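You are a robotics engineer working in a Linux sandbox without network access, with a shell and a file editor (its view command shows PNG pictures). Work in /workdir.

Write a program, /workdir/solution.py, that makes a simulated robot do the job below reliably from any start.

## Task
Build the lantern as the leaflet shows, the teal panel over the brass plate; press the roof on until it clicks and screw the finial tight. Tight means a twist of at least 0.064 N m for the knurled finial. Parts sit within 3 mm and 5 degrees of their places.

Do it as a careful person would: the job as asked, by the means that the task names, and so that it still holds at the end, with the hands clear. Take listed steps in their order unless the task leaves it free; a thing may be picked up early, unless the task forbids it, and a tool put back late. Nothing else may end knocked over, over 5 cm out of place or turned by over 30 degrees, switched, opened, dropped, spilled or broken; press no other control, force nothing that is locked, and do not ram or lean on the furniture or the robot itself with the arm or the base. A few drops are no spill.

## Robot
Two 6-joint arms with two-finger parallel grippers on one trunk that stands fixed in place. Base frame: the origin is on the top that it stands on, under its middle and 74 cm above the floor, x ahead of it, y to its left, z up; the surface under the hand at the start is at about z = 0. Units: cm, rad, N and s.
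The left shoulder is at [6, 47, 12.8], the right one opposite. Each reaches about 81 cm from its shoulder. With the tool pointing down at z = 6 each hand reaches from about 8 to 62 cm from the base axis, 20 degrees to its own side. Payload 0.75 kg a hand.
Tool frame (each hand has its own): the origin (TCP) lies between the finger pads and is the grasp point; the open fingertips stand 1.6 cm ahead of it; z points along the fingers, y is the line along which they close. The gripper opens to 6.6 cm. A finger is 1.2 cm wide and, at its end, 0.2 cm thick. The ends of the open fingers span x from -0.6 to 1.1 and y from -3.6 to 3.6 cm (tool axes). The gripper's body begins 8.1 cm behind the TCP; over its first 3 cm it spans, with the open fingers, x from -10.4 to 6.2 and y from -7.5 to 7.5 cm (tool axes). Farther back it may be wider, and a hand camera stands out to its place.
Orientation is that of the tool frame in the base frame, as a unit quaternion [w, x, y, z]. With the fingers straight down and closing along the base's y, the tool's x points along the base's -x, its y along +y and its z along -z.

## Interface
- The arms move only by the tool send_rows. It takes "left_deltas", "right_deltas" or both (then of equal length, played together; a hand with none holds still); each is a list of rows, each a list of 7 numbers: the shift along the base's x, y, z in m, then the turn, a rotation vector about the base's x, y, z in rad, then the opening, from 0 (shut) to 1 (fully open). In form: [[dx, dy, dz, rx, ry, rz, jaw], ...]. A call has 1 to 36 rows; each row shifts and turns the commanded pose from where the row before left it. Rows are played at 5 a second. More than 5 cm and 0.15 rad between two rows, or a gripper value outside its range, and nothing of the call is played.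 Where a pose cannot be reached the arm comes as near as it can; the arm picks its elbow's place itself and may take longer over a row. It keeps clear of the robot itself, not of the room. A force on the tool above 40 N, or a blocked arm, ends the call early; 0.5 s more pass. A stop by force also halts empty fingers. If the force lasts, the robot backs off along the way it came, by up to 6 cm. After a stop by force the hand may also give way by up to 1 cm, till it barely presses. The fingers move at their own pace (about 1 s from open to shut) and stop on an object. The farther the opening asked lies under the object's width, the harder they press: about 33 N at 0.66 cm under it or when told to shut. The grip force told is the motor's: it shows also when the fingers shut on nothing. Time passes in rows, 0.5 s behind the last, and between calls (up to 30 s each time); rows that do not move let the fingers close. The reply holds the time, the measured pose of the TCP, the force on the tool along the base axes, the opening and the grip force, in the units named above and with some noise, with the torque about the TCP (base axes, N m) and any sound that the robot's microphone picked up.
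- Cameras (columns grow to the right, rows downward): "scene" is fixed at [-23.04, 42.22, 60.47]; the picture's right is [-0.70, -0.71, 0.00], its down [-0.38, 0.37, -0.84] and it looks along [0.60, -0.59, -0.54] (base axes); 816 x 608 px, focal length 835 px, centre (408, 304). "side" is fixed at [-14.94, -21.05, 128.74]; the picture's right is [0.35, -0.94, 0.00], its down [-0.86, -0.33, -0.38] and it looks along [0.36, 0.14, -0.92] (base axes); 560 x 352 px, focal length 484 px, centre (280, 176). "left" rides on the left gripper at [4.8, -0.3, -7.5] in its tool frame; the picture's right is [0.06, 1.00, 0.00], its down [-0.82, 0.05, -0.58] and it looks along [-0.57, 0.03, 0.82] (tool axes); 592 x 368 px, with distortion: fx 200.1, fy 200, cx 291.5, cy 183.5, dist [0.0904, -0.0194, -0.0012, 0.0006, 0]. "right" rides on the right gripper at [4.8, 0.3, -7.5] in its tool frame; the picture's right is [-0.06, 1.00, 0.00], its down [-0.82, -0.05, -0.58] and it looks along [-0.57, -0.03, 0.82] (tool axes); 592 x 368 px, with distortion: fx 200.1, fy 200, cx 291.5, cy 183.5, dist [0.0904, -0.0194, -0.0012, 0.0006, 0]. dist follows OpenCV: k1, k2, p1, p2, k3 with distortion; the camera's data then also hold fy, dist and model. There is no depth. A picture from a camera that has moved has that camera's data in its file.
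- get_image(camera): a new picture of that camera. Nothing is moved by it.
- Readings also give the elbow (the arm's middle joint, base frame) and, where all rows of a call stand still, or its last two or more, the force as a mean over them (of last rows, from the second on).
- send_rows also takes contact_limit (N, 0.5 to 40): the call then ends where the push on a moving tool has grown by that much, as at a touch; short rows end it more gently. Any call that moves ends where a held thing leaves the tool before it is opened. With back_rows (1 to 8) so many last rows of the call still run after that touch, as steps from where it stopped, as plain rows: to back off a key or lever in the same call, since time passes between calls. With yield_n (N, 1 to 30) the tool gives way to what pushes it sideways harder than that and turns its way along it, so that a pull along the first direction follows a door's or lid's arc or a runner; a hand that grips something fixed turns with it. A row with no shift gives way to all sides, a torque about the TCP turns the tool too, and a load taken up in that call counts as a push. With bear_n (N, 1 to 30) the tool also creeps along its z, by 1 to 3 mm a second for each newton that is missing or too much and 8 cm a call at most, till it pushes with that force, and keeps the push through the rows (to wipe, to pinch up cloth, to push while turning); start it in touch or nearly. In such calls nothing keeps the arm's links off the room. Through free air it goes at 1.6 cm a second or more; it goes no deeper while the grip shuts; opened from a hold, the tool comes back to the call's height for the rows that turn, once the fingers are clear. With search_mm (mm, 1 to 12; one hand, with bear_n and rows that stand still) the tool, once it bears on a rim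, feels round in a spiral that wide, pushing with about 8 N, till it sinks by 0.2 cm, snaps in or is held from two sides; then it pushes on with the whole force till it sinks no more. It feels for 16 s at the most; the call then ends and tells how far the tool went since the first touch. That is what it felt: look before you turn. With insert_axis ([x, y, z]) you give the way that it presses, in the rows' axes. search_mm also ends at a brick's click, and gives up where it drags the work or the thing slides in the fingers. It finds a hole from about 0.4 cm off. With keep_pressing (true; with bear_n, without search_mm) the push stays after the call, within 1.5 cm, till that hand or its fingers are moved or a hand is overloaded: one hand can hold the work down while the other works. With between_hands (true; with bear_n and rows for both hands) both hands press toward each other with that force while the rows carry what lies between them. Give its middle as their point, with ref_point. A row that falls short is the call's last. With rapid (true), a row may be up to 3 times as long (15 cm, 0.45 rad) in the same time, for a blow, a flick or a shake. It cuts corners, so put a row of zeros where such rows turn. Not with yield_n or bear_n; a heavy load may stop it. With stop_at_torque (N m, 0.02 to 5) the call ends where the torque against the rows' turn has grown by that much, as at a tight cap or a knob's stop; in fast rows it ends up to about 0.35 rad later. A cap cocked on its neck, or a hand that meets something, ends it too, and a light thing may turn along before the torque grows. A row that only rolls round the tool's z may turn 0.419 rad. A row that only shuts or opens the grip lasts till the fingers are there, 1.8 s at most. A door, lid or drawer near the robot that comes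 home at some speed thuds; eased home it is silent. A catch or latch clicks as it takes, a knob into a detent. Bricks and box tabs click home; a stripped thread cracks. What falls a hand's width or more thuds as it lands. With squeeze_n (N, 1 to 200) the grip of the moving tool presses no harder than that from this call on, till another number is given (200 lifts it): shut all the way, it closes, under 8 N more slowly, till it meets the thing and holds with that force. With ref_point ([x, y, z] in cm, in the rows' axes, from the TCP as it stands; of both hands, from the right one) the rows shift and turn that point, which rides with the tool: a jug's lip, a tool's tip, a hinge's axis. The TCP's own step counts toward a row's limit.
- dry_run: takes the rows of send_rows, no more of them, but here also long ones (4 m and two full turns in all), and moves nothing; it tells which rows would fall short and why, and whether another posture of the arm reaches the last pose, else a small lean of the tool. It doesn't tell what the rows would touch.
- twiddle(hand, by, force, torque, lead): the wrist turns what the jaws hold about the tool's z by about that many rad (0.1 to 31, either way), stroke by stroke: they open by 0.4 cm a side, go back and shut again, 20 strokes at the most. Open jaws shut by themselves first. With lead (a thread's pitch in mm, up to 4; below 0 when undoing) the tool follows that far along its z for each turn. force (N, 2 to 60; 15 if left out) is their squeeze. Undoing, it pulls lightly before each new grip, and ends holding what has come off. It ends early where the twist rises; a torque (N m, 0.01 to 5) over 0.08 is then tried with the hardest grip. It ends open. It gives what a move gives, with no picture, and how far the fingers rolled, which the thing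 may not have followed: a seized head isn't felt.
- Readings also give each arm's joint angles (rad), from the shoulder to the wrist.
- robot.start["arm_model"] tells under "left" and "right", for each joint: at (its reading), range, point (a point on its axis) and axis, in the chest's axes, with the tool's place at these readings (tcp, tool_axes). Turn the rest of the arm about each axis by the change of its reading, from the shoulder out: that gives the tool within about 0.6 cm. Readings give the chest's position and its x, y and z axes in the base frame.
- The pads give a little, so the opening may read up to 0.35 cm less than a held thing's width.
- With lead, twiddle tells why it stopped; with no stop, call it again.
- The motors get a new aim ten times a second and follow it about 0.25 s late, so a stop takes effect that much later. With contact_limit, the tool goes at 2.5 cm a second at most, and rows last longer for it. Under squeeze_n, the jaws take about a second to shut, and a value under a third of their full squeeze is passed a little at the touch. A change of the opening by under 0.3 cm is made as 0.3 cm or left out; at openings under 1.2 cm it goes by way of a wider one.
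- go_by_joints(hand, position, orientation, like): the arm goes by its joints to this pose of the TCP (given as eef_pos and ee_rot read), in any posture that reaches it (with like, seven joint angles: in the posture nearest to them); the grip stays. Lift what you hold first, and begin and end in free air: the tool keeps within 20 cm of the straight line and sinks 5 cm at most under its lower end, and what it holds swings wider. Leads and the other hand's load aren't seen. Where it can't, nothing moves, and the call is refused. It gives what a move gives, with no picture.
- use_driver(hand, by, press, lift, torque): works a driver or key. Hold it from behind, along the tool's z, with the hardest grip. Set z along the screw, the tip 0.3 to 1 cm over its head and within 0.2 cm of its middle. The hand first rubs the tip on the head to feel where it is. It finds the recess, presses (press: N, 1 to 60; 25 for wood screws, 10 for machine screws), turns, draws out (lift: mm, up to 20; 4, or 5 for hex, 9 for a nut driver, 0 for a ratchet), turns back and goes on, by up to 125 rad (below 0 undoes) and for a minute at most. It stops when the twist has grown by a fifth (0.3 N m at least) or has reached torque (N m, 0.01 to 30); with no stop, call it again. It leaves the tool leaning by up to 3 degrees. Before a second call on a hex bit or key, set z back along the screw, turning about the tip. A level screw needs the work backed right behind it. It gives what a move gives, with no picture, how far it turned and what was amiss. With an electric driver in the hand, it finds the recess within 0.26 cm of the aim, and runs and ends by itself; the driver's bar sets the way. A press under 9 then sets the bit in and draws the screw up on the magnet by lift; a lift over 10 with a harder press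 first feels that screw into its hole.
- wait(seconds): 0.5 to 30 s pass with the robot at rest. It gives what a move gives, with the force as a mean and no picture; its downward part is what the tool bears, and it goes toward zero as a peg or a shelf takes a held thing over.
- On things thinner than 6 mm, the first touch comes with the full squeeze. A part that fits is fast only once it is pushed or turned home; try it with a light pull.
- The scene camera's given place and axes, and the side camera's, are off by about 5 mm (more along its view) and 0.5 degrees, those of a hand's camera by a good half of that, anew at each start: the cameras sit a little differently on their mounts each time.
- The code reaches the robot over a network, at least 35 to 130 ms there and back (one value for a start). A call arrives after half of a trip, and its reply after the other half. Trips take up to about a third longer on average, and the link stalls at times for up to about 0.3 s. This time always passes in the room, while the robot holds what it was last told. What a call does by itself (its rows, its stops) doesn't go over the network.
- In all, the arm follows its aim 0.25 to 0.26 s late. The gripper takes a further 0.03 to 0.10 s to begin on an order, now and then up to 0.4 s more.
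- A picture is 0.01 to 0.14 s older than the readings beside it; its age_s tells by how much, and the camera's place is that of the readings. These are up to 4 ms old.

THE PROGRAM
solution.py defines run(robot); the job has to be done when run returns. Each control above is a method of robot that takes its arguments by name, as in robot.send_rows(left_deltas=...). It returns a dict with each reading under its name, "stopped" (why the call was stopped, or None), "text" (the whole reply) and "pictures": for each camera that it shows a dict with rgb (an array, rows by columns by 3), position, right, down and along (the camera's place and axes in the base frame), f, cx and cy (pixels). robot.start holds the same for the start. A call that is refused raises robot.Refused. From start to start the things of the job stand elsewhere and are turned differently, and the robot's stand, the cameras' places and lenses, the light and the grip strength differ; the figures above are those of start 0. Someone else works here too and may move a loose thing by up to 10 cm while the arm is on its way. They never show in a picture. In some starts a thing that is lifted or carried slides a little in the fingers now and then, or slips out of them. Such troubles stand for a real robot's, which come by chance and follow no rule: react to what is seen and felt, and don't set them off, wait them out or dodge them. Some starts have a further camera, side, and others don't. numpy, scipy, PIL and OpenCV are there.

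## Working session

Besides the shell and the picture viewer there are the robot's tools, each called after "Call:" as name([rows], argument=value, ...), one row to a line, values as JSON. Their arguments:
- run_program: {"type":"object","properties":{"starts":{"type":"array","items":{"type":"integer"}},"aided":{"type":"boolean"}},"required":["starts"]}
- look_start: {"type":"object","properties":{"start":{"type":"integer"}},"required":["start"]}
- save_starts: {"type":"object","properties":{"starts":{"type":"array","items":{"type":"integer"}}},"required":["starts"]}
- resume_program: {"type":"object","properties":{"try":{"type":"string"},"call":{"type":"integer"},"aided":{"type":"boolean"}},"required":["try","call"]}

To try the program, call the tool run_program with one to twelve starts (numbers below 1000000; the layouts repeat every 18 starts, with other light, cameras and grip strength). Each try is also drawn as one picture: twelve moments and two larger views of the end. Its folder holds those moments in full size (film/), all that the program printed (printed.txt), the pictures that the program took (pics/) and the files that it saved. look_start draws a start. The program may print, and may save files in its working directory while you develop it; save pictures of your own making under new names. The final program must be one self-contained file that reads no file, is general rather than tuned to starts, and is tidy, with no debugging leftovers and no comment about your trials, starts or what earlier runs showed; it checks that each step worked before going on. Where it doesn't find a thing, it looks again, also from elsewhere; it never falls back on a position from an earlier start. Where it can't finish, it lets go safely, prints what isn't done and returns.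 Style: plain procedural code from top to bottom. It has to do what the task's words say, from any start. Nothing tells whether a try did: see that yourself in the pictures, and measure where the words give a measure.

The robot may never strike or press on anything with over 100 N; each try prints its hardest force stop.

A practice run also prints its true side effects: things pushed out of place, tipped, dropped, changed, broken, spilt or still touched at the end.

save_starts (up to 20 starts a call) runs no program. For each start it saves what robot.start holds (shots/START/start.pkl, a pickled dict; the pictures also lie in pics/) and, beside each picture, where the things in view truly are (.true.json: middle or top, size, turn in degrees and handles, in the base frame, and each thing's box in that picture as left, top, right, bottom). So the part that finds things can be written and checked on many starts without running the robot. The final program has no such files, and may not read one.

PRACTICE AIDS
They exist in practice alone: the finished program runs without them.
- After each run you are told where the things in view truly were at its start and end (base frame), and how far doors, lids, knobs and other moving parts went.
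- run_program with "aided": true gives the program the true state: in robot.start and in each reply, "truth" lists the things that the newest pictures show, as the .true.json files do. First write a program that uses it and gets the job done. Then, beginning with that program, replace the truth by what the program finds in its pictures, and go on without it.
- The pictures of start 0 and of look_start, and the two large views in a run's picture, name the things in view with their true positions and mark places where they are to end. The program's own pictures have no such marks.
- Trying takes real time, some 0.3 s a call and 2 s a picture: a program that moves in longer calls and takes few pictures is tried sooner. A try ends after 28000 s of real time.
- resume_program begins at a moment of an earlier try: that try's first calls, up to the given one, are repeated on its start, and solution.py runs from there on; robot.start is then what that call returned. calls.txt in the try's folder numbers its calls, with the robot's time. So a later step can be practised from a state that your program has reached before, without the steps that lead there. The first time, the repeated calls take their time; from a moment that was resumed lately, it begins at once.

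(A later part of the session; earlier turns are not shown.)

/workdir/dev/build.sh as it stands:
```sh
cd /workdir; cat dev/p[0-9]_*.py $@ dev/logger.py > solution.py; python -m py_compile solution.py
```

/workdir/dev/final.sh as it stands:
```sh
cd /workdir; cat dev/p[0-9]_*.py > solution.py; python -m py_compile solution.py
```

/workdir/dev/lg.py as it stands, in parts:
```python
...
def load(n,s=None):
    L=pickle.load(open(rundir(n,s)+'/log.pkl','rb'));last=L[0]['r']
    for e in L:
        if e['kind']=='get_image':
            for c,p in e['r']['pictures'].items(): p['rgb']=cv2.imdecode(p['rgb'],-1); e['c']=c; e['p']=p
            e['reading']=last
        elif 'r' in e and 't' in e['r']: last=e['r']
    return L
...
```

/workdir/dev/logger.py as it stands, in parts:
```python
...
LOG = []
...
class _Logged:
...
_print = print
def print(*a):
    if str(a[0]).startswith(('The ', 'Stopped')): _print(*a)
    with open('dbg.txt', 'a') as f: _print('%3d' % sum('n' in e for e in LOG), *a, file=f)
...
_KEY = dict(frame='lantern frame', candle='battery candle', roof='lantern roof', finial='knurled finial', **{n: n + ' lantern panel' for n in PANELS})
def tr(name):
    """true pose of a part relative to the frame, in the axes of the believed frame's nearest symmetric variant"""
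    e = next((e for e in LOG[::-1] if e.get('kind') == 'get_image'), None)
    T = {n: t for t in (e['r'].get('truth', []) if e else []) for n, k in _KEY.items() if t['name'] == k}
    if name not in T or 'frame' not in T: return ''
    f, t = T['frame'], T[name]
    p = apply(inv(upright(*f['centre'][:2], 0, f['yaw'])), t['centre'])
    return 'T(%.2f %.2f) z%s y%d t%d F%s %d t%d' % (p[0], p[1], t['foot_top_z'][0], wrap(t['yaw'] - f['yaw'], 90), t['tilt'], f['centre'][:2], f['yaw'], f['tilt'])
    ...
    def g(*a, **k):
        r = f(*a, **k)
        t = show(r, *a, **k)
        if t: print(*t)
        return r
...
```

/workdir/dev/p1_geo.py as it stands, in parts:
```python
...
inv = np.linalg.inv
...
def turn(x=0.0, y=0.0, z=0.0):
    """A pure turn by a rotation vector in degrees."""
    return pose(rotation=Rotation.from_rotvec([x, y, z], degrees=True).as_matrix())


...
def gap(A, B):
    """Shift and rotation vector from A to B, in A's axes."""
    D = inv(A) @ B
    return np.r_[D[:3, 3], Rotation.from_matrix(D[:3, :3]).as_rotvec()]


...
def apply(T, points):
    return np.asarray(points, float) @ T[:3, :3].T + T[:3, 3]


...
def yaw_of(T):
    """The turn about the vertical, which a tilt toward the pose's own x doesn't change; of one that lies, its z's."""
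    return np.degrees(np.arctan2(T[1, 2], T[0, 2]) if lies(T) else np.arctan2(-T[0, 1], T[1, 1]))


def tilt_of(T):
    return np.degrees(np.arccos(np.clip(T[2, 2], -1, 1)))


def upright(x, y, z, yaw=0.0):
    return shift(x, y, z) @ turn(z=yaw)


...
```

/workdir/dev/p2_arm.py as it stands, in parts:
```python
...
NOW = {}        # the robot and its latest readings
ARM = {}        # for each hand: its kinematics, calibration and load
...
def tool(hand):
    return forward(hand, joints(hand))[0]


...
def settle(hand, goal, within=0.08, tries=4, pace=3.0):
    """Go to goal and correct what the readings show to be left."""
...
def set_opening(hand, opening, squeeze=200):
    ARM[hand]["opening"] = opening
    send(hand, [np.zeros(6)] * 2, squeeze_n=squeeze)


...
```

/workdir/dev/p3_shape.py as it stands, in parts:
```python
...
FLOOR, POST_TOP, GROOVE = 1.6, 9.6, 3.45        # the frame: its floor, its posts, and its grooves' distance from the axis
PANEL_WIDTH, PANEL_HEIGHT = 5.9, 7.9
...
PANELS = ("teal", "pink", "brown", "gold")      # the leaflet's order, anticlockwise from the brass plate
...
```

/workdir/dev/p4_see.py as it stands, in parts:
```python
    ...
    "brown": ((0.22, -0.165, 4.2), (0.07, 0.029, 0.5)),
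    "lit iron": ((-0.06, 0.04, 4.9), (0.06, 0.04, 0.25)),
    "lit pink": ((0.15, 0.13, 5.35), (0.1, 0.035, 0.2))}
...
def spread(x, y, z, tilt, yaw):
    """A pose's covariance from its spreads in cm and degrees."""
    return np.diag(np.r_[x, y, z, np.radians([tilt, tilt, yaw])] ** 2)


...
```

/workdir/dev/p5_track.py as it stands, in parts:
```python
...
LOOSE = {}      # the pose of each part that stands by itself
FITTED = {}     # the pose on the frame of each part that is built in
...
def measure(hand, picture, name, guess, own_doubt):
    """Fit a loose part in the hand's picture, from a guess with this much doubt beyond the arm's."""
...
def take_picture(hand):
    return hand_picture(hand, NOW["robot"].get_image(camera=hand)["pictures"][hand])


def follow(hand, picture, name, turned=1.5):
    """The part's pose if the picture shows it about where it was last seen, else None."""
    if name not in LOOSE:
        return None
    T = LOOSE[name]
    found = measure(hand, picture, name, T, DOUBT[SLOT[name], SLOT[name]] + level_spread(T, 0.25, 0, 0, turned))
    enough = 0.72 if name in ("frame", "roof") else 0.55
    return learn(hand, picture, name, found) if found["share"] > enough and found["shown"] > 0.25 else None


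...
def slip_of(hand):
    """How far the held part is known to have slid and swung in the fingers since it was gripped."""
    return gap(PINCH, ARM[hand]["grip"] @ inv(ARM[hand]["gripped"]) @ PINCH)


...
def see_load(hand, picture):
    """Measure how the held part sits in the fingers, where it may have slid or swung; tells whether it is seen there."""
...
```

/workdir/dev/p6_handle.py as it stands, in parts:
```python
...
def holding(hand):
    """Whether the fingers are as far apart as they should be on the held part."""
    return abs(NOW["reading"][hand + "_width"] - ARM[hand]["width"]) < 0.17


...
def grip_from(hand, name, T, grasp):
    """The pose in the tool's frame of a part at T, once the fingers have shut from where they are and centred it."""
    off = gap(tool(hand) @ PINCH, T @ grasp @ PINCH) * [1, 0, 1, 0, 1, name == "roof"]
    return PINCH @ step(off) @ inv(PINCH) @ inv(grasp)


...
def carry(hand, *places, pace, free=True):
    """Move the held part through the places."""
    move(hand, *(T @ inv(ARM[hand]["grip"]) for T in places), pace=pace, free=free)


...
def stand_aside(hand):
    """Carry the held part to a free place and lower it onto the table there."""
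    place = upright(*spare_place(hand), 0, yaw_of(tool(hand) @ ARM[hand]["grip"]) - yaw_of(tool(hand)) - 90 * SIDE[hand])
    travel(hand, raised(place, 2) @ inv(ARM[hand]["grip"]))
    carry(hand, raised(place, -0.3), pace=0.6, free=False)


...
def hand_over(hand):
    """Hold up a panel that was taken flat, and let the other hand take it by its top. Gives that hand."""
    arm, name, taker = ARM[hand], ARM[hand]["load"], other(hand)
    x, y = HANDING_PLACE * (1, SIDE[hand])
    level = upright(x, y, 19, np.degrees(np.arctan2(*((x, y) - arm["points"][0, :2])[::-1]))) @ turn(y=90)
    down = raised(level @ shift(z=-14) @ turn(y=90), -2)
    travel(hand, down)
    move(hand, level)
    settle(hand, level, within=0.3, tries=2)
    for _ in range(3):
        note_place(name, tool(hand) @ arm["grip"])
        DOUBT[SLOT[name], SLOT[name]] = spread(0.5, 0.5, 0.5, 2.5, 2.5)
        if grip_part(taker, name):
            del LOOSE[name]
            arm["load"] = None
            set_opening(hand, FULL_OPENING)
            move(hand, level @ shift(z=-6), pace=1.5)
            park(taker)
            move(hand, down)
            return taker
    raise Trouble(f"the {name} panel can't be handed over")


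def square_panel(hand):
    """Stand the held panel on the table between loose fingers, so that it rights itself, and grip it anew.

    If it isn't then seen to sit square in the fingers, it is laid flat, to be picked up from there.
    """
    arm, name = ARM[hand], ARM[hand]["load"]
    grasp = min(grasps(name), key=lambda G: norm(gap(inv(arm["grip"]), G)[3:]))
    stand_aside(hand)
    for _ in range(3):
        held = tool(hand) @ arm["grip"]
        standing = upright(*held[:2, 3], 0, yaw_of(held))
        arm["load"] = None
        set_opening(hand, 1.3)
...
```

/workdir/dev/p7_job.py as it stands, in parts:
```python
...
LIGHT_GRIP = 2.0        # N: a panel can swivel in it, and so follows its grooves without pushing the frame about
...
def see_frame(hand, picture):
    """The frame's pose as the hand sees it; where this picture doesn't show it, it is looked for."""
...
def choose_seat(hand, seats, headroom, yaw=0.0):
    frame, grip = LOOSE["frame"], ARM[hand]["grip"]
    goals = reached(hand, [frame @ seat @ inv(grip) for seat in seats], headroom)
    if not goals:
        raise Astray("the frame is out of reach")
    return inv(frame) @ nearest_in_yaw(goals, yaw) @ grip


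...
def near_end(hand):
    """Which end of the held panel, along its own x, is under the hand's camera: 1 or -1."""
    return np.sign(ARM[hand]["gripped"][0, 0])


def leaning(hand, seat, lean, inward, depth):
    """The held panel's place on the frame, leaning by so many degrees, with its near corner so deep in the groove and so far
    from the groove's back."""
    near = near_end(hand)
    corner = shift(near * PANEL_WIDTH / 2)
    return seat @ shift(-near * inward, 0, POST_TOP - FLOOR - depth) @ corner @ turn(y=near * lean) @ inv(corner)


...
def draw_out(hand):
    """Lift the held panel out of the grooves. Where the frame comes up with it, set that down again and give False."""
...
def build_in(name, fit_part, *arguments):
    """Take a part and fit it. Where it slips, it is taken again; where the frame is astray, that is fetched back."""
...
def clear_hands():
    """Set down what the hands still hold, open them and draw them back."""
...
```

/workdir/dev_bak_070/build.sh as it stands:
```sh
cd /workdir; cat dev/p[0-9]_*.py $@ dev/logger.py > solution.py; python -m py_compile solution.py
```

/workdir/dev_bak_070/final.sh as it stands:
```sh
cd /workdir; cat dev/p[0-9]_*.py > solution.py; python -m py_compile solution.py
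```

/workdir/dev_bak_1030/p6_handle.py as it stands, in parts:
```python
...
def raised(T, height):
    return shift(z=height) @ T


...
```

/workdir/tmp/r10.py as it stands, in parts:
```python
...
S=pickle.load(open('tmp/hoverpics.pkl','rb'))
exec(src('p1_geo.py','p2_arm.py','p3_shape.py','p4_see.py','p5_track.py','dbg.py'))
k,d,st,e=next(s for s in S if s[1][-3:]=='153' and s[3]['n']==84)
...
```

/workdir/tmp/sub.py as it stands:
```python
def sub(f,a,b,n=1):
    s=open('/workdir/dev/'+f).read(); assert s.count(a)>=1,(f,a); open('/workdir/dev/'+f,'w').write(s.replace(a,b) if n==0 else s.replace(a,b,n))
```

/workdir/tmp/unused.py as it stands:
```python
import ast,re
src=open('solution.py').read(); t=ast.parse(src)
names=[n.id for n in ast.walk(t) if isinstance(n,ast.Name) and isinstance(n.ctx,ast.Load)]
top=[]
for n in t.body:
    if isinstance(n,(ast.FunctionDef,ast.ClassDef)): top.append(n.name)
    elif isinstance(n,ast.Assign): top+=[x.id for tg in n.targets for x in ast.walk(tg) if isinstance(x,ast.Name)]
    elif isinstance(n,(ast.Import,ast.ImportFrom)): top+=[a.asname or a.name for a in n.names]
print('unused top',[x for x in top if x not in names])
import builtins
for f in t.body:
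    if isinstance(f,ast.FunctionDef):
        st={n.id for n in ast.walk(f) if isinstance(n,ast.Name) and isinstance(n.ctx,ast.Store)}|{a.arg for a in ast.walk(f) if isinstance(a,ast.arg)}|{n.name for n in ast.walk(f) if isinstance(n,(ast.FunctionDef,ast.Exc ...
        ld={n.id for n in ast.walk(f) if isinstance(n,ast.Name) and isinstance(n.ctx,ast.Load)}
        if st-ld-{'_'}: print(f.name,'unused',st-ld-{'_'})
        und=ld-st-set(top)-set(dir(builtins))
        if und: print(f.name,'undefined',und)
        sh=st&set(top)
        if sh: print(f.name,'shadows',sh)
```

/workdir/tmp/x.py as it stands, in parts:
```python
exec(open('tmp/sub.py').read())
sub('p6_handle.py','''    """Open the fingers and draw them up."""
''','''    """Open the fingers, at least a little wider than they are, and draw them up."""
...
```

View /workdir/tmp/a.png

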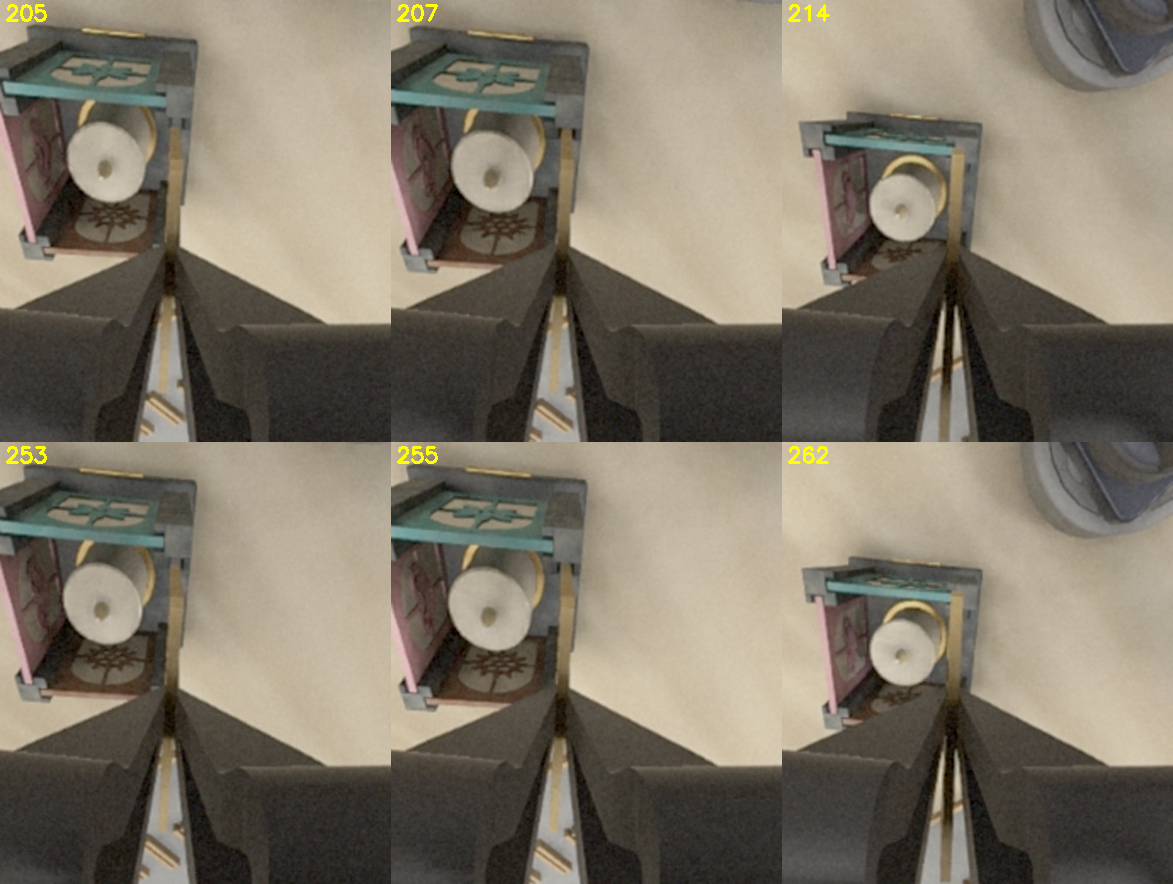

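```bash
cd /workdir && python - <<'E'
exec(open('tmp/sub.py').read())
sub('p4_see.py','"lit iron": ((-0.06, 0.04, 4.9), (0.06, 0.04, 0.25))','"lit iron": ((-0.045, 0.0, 4.8), (0.045, 0.045, 0.3))')
sub('p5_track.py','enough = 0.72 if name in ("frame", "roof") else 0.55','enough = 0.67 if name in ("frame", "roof") else 0.55')
E
cat tmp/e10.py; cat dev/resume.py; cat tmp/e8.py; python -c "
import json;print([t for t in json.load(open(__import__('glob').glob('shots/*/pics/*left.true.json')[0]))][:1])" | cut -c1-600
```

```text
def exp(robot):
    NOW['heard']=''
    p=FITTED['teal'][:2,3] if 'teal' in FITTED else None
    hand='left'; arm=ARM[hand]; name=arm['load']
    held=inv(LOOSE['frame'])@tool(hand)@arm['grip']
    side=turn(z=90*round(np.degrees(np.arctan2(held[0,3],-held[1,3]))/90))
    seat = choose_seat(hand, [side @ upright(0, -GROOVE, FLOOR, yaw) for yaw in (0, 180)], 9)
    def show(t):
        pic=take_picture(hand); f=measure(hand,pic,'frame',LOOSE['frame'],spread(.25,.25,0.1,1,1.5))
        g=gap(f['pose']@seat,tool(hand)@arm['grip'])
        print(t,'bel',g[:3].round(2),np.degrees(g[3:]).round(1),'fr',f['pose'][:2,3].round(2),yaw_of(f['pose']).round(1),tilt_of(f['pose']).round(1),tr(name)); return pic
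    pic=show('in'); frame=see_frame(hand,pic); print('near',near_end(hand),'side',yaw_of(side),yaw_of(seat))
    set_opening(hand, 0, LIGHT_GRIP); show('light')
    for stage in ((7, -0.25, 0.65), (0, -0.35, 0.9), (-2, -0.25, 2)):
        carry(hand, frame @ leaning(hand, seat, *stage), pace=0.4, free=False); show(stage)
# usage: resume.py run start call experiment.py : builds solution.py that goes on after that call; experiment defines exp(robot)
import sys,base64,os; sys.path.insert(0,'/workdir/dev')
from lg import *
L=load(int(sys.argv[1]),sys.argv[2]); n=int(sys.argv[3])
st=entry(L,n+1)['state']
last=[e['r'] for e in L if e.get('n',0)<=n and 'r' in e and 't' in e['r']][-1]
last={k:v for k,v in last.items() if k not in('pictures','truth')}
blob=base64.b64encode(pickle.dumps((st,last))).decode()
open('/workdir/tmp/res_part.py','w').write(open(sys.argv[4]).read()+'''
def run(robot):
    import pickle,base64
    st,last=pickle.loads(base64.b64decode(%r))
    for k in ('ARM','LOOSE','FITTED'): globals()[k].update(st[k])
    FALLEN.update(st.get('FALLEN',()))
    for a in ARM.values(): a.setdefault('width',WIDTH.get(a['load']))
    DOUBT[:]=st['DOUBT']; NOW.update(st.get('NOW',{})); NOW.update(robot=robot,reading=robot.start if 't' in robot.start else last)
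    exp(robot)
'''%blob)
os.system('sh /workdir/dev/build.sh tmp/res_part.py')
def exp(robot):
    NOW['heard']=''
    p=FITTED['teal'][:2,3]; front=turn(z=90*round(np.degrees(np.arctan2(p[0],-p[1]))/90))
    h='left'; name=ARM[h]['load']
    try: fit_panel(h,front@turn(z=90*PANELS.index(name)))
    except Trouble as e: _print(e)
['time_s']
```

```bash
cd /workdir && cat > tmp/e11.py <<'E'
def tru(name):
    e = next((e for e in LOG[::-1] if e.get('kind') == 'get_image'), None)
    T = {n: t for t in e['r'].get('truth', []) for n, k in _KEY.items() if t['name'] == k}
    return {n:{k:T[n][k] for k in ('centre','yaw','tilt','foot_top_z') if k in T[n]} for n in (name,'frame','teal','brown') if n in T}
def exp(robot):
    NOW['heard']=''
    hand='left'; arm=ARM[hand]; name=arm['load']
    held=inv(LOOSE['frame'])@tool(hand)@arm['grip']
    side=turn(z=90*round(np.degrees(np.arctan2(held[0,3],-held[1,3]))/90))
    seat = choose_seat(hand, [side @ upright(0, -GROOVE, FLOOR, yaw) for yaw in (0, 180)], 9)
    def show(t):
        pic=take_picture(hand); f=measure(hand,pic,'frame',LOOSE['frame'],spread(.25,.25,0.1,1,1.5))
        see_load(hand,pic)
        P=tool(hand)@arm['grip']; g=gap(f['pose']@seat,P); c=apply(inv(f['pose'])@P,(0,0,PANEL_HEIGHT/2))
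        _print(t,'bel',g[:3].round(2),np.degrees(g[3:]).round(1),'centre',c.round(2),'fr',f['pose'][:2,3].round(2),yaw_of(f['pose']).round(1),tilt_of(f['pose']).round(1),'\n    ',tr(name)); return pic
    pic=show('in'); _print(tru(name)); frame=see_frame(hand,pic); _print('near',near_end(hand),'side',yaw_of(side),yaw_of(seat))
    set_opening(hand, 0, LIGHT_GRIP); show('light')
    for stage in ((7, -0.25, 0.65), (3.5,-0.3,0.78),(0, -0.35, 0.9), (-1,-0.3,1.4),(-2, -0.25, 2)):
        carry(hand, frame @ leaning(hand, seat, *stage), pace=0.4, free=False); show(stage)
E
python dev/resume.py 73 149 207 tmp/e11.py
```

```text
(no output)
```

Call:
resume_program(try="073_start149", call=207, aided=true)

```text
start 149: the program ran to its end; ended at 348 s after 13 calls; force stops 0; side effects: lan gold is still touched; picture: runs/074_start149/film.png
truly, at the start (base frame, cm): lantern frame middle [30.5, 0.4, 4.8], turned -15.0 degrees; teal lantern panel middle [36.2, 24.4, 4.5], turned -98.0 degrees; pink lantern panel middle [26.0, 25.9, 4.5], turned -98.0 degrees; brown lantern panel middle [40.9, 23.7, 4.5], turned -98.0 degrees; gold lantern panel middle [31.0, 25.1, 4.5], turned -98.0 degrees; battery candle middle [27.4, -17.6, 3.9], turned -80.0 degrees; lantern roof middle [38.4, -22.8, 3.2], turned -80.0 degrees; knurled finial middle [28.4, -26.5, 2.1], turned -80.0 degrees; panel tray middle [33.6, 24.7, 0.9], turned -98.0 degrees; lantern tray middle [33.8, -22.6, 0.6], turned -80.0 degrees; fretwork lantern leaflet middle [60.7, -2.4, 13.3], turned -87.0 degrees; pink t-shirt middle [31.5, 50.7, 2.2], its own corners (two of the hem, then the upper outer ends) [[33.8, 45.7, 0.3], [30.9, 51.1, 0.2], [37.7, 54.0, 0.1], [20.0, 46.3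, 0.2]], the middle of its top edge [28.0, 55.2, 0.2], 22% lying open
truly, at the end (base frame, cm): lantern frame middle [15.9, 0.0, 5.1], turned -46.0 degrees; teal lantern panel middle [13.6, -2.3, 6.2], turned -46.0 degrees; pink lantern panel middle [18.5, -2.4, 5.9], turned 45.0 degrees; brown lantern panel middle [18.5, 2.5, 5.6], turned -45.0 degrees; gold lantern panel middle [14.3, 3.1, 12.0], turned 44.0 degrees; battery candle middle [16.0, 0.1, 5.3], turned -38.0 degrees; lantern roof middle [38.4, -22.8, 3.2], turned -80.0 degrees; knurled finial middle [28.4, -26.5, 2.1], turned -80.0 degrees; lantern tray middle [33.8, -22.6, 0.6], turned -80.0 degrees; panel tray middle [33.6, 24.8, 0.9], turned -98.0 degrees; fretwork lantern leaflet middle [60.7, -2.4, 13.3], turned -87.0 degrees
in bel [-0.08  0.01  7.88] [-0.   8.7  0.3] centre [-3.44 -0.52 13.39] fr [16.13 -0.57] -47.3 0.1 
     T(-3.42 0.59) z9.2 y-2 t82 F[15.7, -0.4] -47 t0
{'gold': {'centre': [13.8, 2.5, 12.7], 'yaw': 41.0, 'tilt': 82, 'foot_top_z': [9.2, 16.2]}, 'frame': {'centre': [15.7, -0.4, 4.8], 'yaw': -47.0, 'tilt': 0, 'foot_top_z': [0.0, 9.6]}, 'teal': {'centre': [13.2, -2.7, 5.6], 'yaw': -47.0, 'tilt': 0, 'foot_top_z': [1.6, 9.5]}, 'brown': {'centre': [18.3, 2.1, 5.6], 'yaw': -46.0, 'tilt': 0, 'foot_top_z': [1.6, 9.5]}}
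near 1.0 side -89.99999999999999 -89.99999999999999
light bel [-0.07  0.01  7.94] [-0.1  8.6  0.2] centre [-3.43 -0.52 13.44] fr [16.14 -0.52] -47.2 0.2 
     T(-3.42 0.59) z9.3 y-1 t82 F[15.7, -0.4] -47 t0
(7, -0.25, 0.65) bel [-0.22  0.18  7.86] [ 0. 10. -1.] centre [-3.27 -0.46 13.35] fr [16.07 -0.56] -45.8 0.2 
     T(-3.32 0.64) z9.2 y3 t81 F[15.6, -0.4] -45 t0
(3.5, -0.3, 0.78) bel [-0.04  0.16  7.71] [ 0.4  6.1 -1.3] centre [-3.33 -0.38 13.24] fr [15.95 -0.65] -45.8 0.2 
     T(-3.32 0.78) z9.0 y-3 t83 F[15.6, -0.4] -45 t0
(0, -0.35, 0.9) bel [0.26 0.11 7.56] [ 1.   2.5 -1.6] centre [-3.42 -0.43 13.11] fr [15.99 -0.7 ] -45.7 0.6 
     T(-3.39 0.85) z8.9 y-8 t83 F[15.6, -0.4] -45 t0
(-1, -0.3, 1.4) bel [0.9  0.12 6.28] [ 1.1  3.  -1.4] centre [-3.41 -1.11 11.82] fr [16.08 -0.6 ] -45.6 3.6 
     T(-3.32 0.92) z8.2 y-1 t76 F[15.8, -0.1] -45 t4
(-2, -0.25, 2) bel [0.65 0.03 6.22] [ 0.8  6.3 -1.3] centre [-3.48 -1.08 11.75] fr [16.03 -0.54] -45.9 5.0 
     T(-3.34 1.00) z8.0 y0 t73 F[15.9, 0.0] -46 t5
real 17 s, cpu 3 s
```

```bash
cd /workdir; cat > tmp/e12.py <<'E'
def exp(robot):
    NOW['heard']=''
    hand='left'; arm=ARM[hand]; name=arm['load']
    def show(t):
        pic=take_picture(hand); _print(t,'slip',slip_of(hand)[[0,2]].round(2),np.degrees(slip_of(hand)[4]).round(),'tool tilt',(180-tilt_of(tool(hand))).round(),tr(name)); return pic
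    show('jam')
    draw_out(hand); show('out')
    stand_aside(hand); show('stood')
    set_opening(hand, 1.3) if not arm.update(load=None) else 0
    show('open')
E
python dev/resume.py 73 149 151 tmp/e12.py
```

```text
(no output)
```

Call:
resume_program(try="073_start149", call=151, aided=true)

```text
start 149: the program ran to its end; ended at 257 s after 9 calls; force stops 0; side effects: none; picture: runs/075_start149/film.png
truly, at the start (base frame, cm): lantern frame middle [30.5, 0.4, 4.8], turned -15.0 degrees; teal lantern panel middle [36.2, 24.4, 4.5], turned -98.0 degrees; pink lantern panel middle [26.0, 25.9, 4.5], turned -98.0 degrees; brown lantern panel middle [40.9, 23.7, 4.5], turned -98.0 degrees; gold lantern panel middle [31.0, 25.1, 4.5], turned -98.0 degrees; battery candle middle [27.4, -17.6, 3.9], turned -80.0 degrees; lantern roof middle [38.4, -22.8, 3.2], turned -80.0 degrees; knurled finial middle [28.4, -26.5, 2.1], turned -80.0 degrees; panel tray middle [33.6, 24.7, 0.9], turned -98.0 degrees; lantern tray middle [33.8, -22.6, 0.6], turned -80.0 degrees; fretwork lantern leaflet middle [60.7, -2.4, 13.3], turned -87.0 degrees; pink t-shirt middle [31.5, 50.7, 2.2], its own corners (two of the hem, then the upper outer ends) [[33.8, 45.7, 0.3], [30.9, 51.1, 0.2], [37.7, 54.0, 0.1], [20.0, 46.3, 0.2]], the middle of its top edge [28.0, 55.2, 0.2], 22% lying open
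truly, at the end (base frame, cm): lantern frame middle [15.7, -0.3, 4.8], turned -47.0 degrees; teal lantern panel middle [13.2, -2.6, 5.6], turned -47.0 degrees; pink lantern panel middle [18.1, -2.8, 5.6], turned 43.0 degrees; brown lantern panel middle [18.3, 2.1, 5.6], turned -47.0 degrees; gold lantern panel middle [12.2, 20.0, 3.0], turned -179.0 degrees; battery candle middle [15.7, -0.3, 5.0], turned -39.0 degrees; lantern roof middle [38.4, -22.8, 3.2], turned -80.0 degrees; knurled finial middle [28.4, -26.5, 2.1], turned -80.0 degrees; panel tray middle [33.6, 24.8, 0.9], turned -98.0 degrees; lantern tray middle [33.8, -22.6, 0.6], turned -80.0 degrees; pink t-shirt middle [31.5, 50.7, 2.2], its own corners (two of the hem, then the upper outer ends) [[33.8, 45.7, 0.3], [30.9, 51.1, 0.2], [37.7, 54.0, 0.1], [20.0, 46.3, 0.2]], the middle of its top edge [28.0, 55.2, 0.2], 22% lying open; fretwork lantern leaflet middle [60.7, -2.4, 13.3], turned -87.0 degrees
jam slip [-0. -0.] -24.0 tool tilt 4.0 T(-3.40 0.16) z7.6 y0 t23 F[15.3, -0.7] -47 t7
out slip [-0.    0.21] -23.0 tool tilt 4.0 T(-3.32 -0.05) z11.1 y0 t23 F[15.7, -0.3] -47 t0
stood slip [-0.    0.21] -23.0 tool tilt 23.0 T(-18.84 12.79) z-0.1 y-42 t43 F[15.7, -0.3] -47 t0
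open slip [-0.    0.21] -23.0 tool tilt 23.0 T(-17.23 11.28) z0.0 y-43 t90 F[15.7, -0.3] -47 t0
real 13 s, cpu 2 s
```

```bash
cd /workdir && python - <<'E'
exec(open('tmp/sub.py').read())
sub('p6_handle.py','''def square_panel(hand):
    """Stand the held panel on the table between loose fingers, so that it rights itself, and grip it anew.

    If it isn't then seen to sit square in the fingers, it is laid flat, to be picked up from there.
    """''','''def shift_grip(hand, goal):
    """Loosen the fingers round a standing panel, move them to goal and shut them; tells whether they hold it there."""
    ARM[hand]["load"] = None
    set_opening(hand, 1.3)
    settle(hand, goal, within=0.15, tries=2, pace=0.8)
    set_opening(hand, 0)
    return holding(hand)


def square_panel(hand):
    """Stand the held panel on the table between loose fingers, so that it rights itself, and grip it anew.

    If it isn't then felt and seen to sit square in the fingers, it is laid flat, to be picked up from there.
    """''')
sub('p6_handle.py','''        arm["load"] = None
        set_opening(hand, 1.3)
        settle(hand, standing @ grasp, within=0.15, tries=2, pace=0.8)
        set_opening(hand, 0)
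        grip = grip_from(hand, name, standing, grasp)
''','''        tall = shift_grip(hand, raised(standing @ grasp, 1.6))      # on its long side it is lower, but looks the same edge-on
        if not (shift_grip(hand, standing @ grasp) and tall):
            break
        grip = grip_from(hand, name, standing, grasp)
''')
E
cat > tmp/e13.py <<'E'
def exp(robot):
    NOW['heard']=''
    p=FITTED['teal'][:2,3]; front=turn(z=90*round(np.degrees(np.arctan2(p[0],-p[1]))/90))
    h='left'; name=ARM[h]['load']
    try:
        try:
            draw_out(h); square_panel(h)
        except Astray as e: _print(e)
        build_in(name,fit_panel,front@turn(z=90*PANELS.index(name)))
    except Trouble as e: _print(e)
    clear_hands()
E
python dev/resume.py 73 149 151 tmp/e13.py; python - <<'E'
T=[(int(l.split()[0]),float(l.split()[1]),l.split()[3]) for l in open('runs/072_start149/calls.txt') if l[0].isdigit()]
print([(b[0],round(b[1]-a[1],1)) for a,b in zip(T,T[1:]) if b[0]>175 and b[1]-a[1]>5])
T=[(int(l.split()[0]),float(l.split()[1]),l.split()[3]) for l in open('runs/072_start150/calls.txt') if l[0].isdigit()]
print([(b[0],round(b[1]-a[1],1)) for a,b in zip(T,T[1:]) if b[0]>175 and b[1]-a[1]>5])
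E
```

```text
[(178, 5.5), (201, 5.3), (208, 8.0), (223, 7.8), (231, 7.7), (239, 7.7), (247, 7.6), (253, 8.5), (265, 8.7), (273, 7.7), (281, 7.6), (305, 7.2)]
[(181, 5.2), (188, 7.8), (197, 7.8), (207, 7.6), (217, 8.0), (227, 7.5), (237, 7.6), (247, 7.6), (257, 7.6), (269, 5.8), (281, 6.8)]
```

Call:
resume_program(try="073_start149", call=151)

```text
start 149: the program ran to its end; ended at 393 s after 90 calls; force stops 0; side effects: none; picture: runs/076_start149/film.png
truly, at the start (base frame, cm): lantern frame middle [30.5, 0.4, 4.8], turned -15.0 degrees; teal lantern panel middle [36.2, 24.4, 4.5], turned -98.0 degrees; pink lantern panel middle [26.0, 25.9, 4.5], turned -98.0 degrees; brown lantern panel middle [40.9, 23.7, 4.5], turned -98.0 degrees; gold lantern panel middle [31.0, 25.1, 4.5], turned -98.0 degrees; battery candle middle [27.4, -17.6, 3.9], turned -80.0 degrees; lantern roof middle [38.4, -22.8, 3.2], turned -80.0 degrees; knurled finial middle [28.4, -26.5, 2.1], turned -80.0 degrees; panel tray middle [33.6, 24.7, 0.9], turned -98.0 degrees; lantern tray middle [33.8, -22.6, 0.6], turned -80.0 degrees; fretwork lantern leaflet middle [60.7, -2.4, 13.3], turned -87.0 degrees; pink t-shirt middle [31.5, 50.7, 2.2], its own corners (two of the hem, then the upper outer ends) [[33.8, 45.7, 0.3], [30.9, 51.1, 0.2], [37.7, 54.0, 0.1], [20.0, 46.3, 0.2]], the middle of its top edge [28.0, 55.2, 0.2], 22% lying open
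truly, at the end (base frame, cm): lantern frame middle [15.7, -0.3, 4.8], turned -47.0 degrees; teal lantern panel middle [13.2, -2.6, 5.6], turned -46.0 degrees; pink lantern panel middle [18.1, -2.7, 5.6], turned 43.0 degrees; brown lantern panel middle [18.2, 2.1, 5.6], turned -47.0 degrees; gold lantern panel middle [13.4, 2.3, 5.6], turned 43.0 degrees; battery candle middle [15.8, -0.3, 5.0], turned -39.0 degrees; lantern roof middle [38.4, -22.8, 3.2], turned -80.0 degrees; knurled finial middle [28.4, -26.5, 2.1], turned -80.0 degrees; panel tray middle [33.6, 24.8, 0.9], turned -98.0 degrees; lantern tray middle [33.8, -22.6, 0.6], turned -80.0 degrees; pink t-shirt middle [31.5, 50.7, 2.2], its own corners (two of the hem, then the upper outer ends) [[33.8, 45.7, 0.3], [30.9, 51.1, 0.2], [37.7, 54.0, 0.1], [20.0, 46.3, 0.2]], the middle of its top edge [28.0, 55.2, 0.2], 22% lying open; fretwork lantern leaflet middle [60.7, -2.4, 13.3], turned -87.0 degrees
the gold panel doesn't sit square in the fingers
real 104 s, cpu 11 s
```

```bash
cd /workdir; cut -c1-150 runs/076_start149/dbg.txt | head -20; python - <<'E'
T=[(int(l.split()[0]),float(l.split()[1]),l.split()[3]) for l in open('runs/072_start149/calls.txt') if l[0].isdigit()]
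print(' '.join('%d:%s'%(b[0],'P' if b[2]=='get_image' else round(b[1]-a[1],1)) for a,b in zip(T,T[1:]) if b[0]>204))
import glob,cv2,numpy as np
F=sorted(glob.glob('runs/072_start149/pics/*_right.png'))[-28:]
print([f[-13:-10] for f in F])
ims=[]
for f in F[::1][-24:]:
    i=cv2.resize(cv2.imread(f)[0:230,190:400],None,fx=1,fy=1); cv2.putText(i,f[-13:-10],(3,16),0,0.55,(0,255,255),2); ims.append(i)
cv2.imwrite('tmp/a.png',np.vstack([np.hstack(ims[i:i+6]) for i in range(0,24,6)]))
E
```

```text
 16 gold missed left 2.38
 31 gold gripped left 5.83
 45 gold gripped right 0.18
 60   hover [-0.    0.07  0.04] grip [0.21 0.   7.72] 
 70   squared [-0.08  0.   -0.  ] score 1.64
 78   hover [ 0.01  0.04 -0.09] grip [0.29 0.03 6.78] 
 80   lower [ 0.01 -0.01 -0.02] 
 84   lower [-0.13  0.02 -0.03] 
 89   left gold [ 0.   -0.03  0.03] 
205:2.0 206:1.4 207:2.0 208:8.0 209:4.2 210:P 211:1.7 212:P 213:1.6 214:P 215:1.6 216:P 217:1.7 218:P 219:1.6 220:P 221:2.4 222:P 223:7.8 224:1.0 225:1.2 226:3.2 227:P 228:1.6 229:P 230:1.6 231:7.7 232:1.0 233:1.2 234:3.3 235:P 236:1.5 237:P 238:1.6 239:7.7 240:1.0 241:1.4 242:3.3 243:P 244:1.7 245:P 246:1.6 247:7.6 248:1.1 249:1.2 250:3.3 251:P 252:1.5 253:8.5 254:1.0 255:1.3 256:3.2 257:P 258:1.6 259:P 260:1.7 261:P 262:1.6 263:P 264:1.6 265:8.7 266:1.0 267:1.4 268:3.3 269:P 270:1.5 271:P 272:1.6 273:7.7 274:1.0 275:1.4 276:3.3 277:P 278:1.5 279:P 280:1.3 281:7.6 282:1.1 283:1.2 284:3.2 285:P 286:1.6 287:P 288:1.5 289:P 290:1.7 291:4.8 292:1.3 293:1.8 294:P 295:1.6 296:P 297:1.5 298:P 299:1.5 300:P 301:1.6 302:1.5 303:1.3 304:2.0 305:7.2
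['249', '251', '253', '255', '257', '259', '265', '267', '274', '276', '282', '284', '291', '298', '300', '302', '304', '311', '313', '319', '321', '328', '330', '332', '337', '339', '341', '343']
```

View /workdir/tmp/a.png

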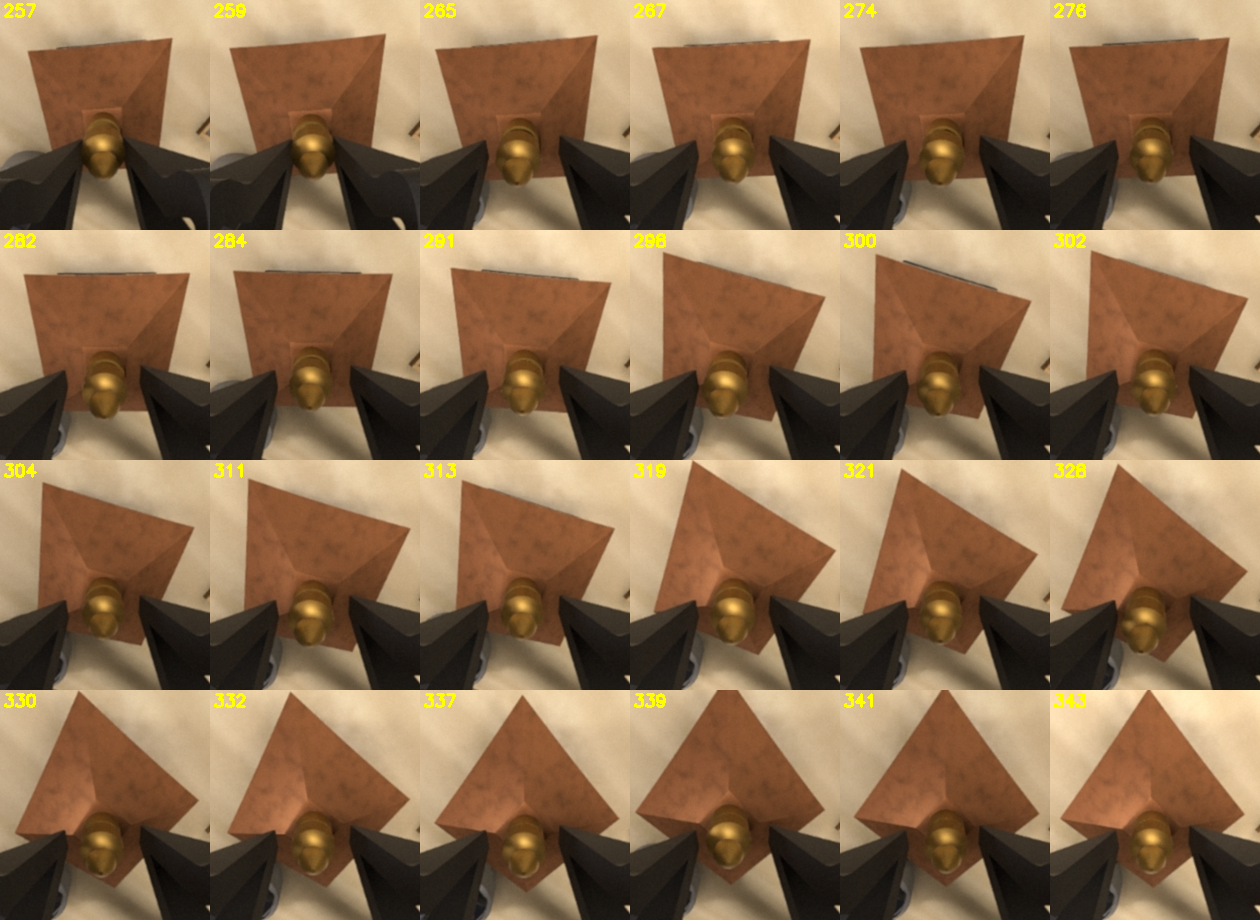

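```bash
cd /workdir; rm -rf dev_bak_077; cp -r dev dev_bak_077; sh dev/final.sh && python tmp/unused.py; awk 'length>130' solution.py | wc -l; sh dev/build.sh; grep -c "def exp" solution.py
```

```text
unused top ['run']
0
0
```

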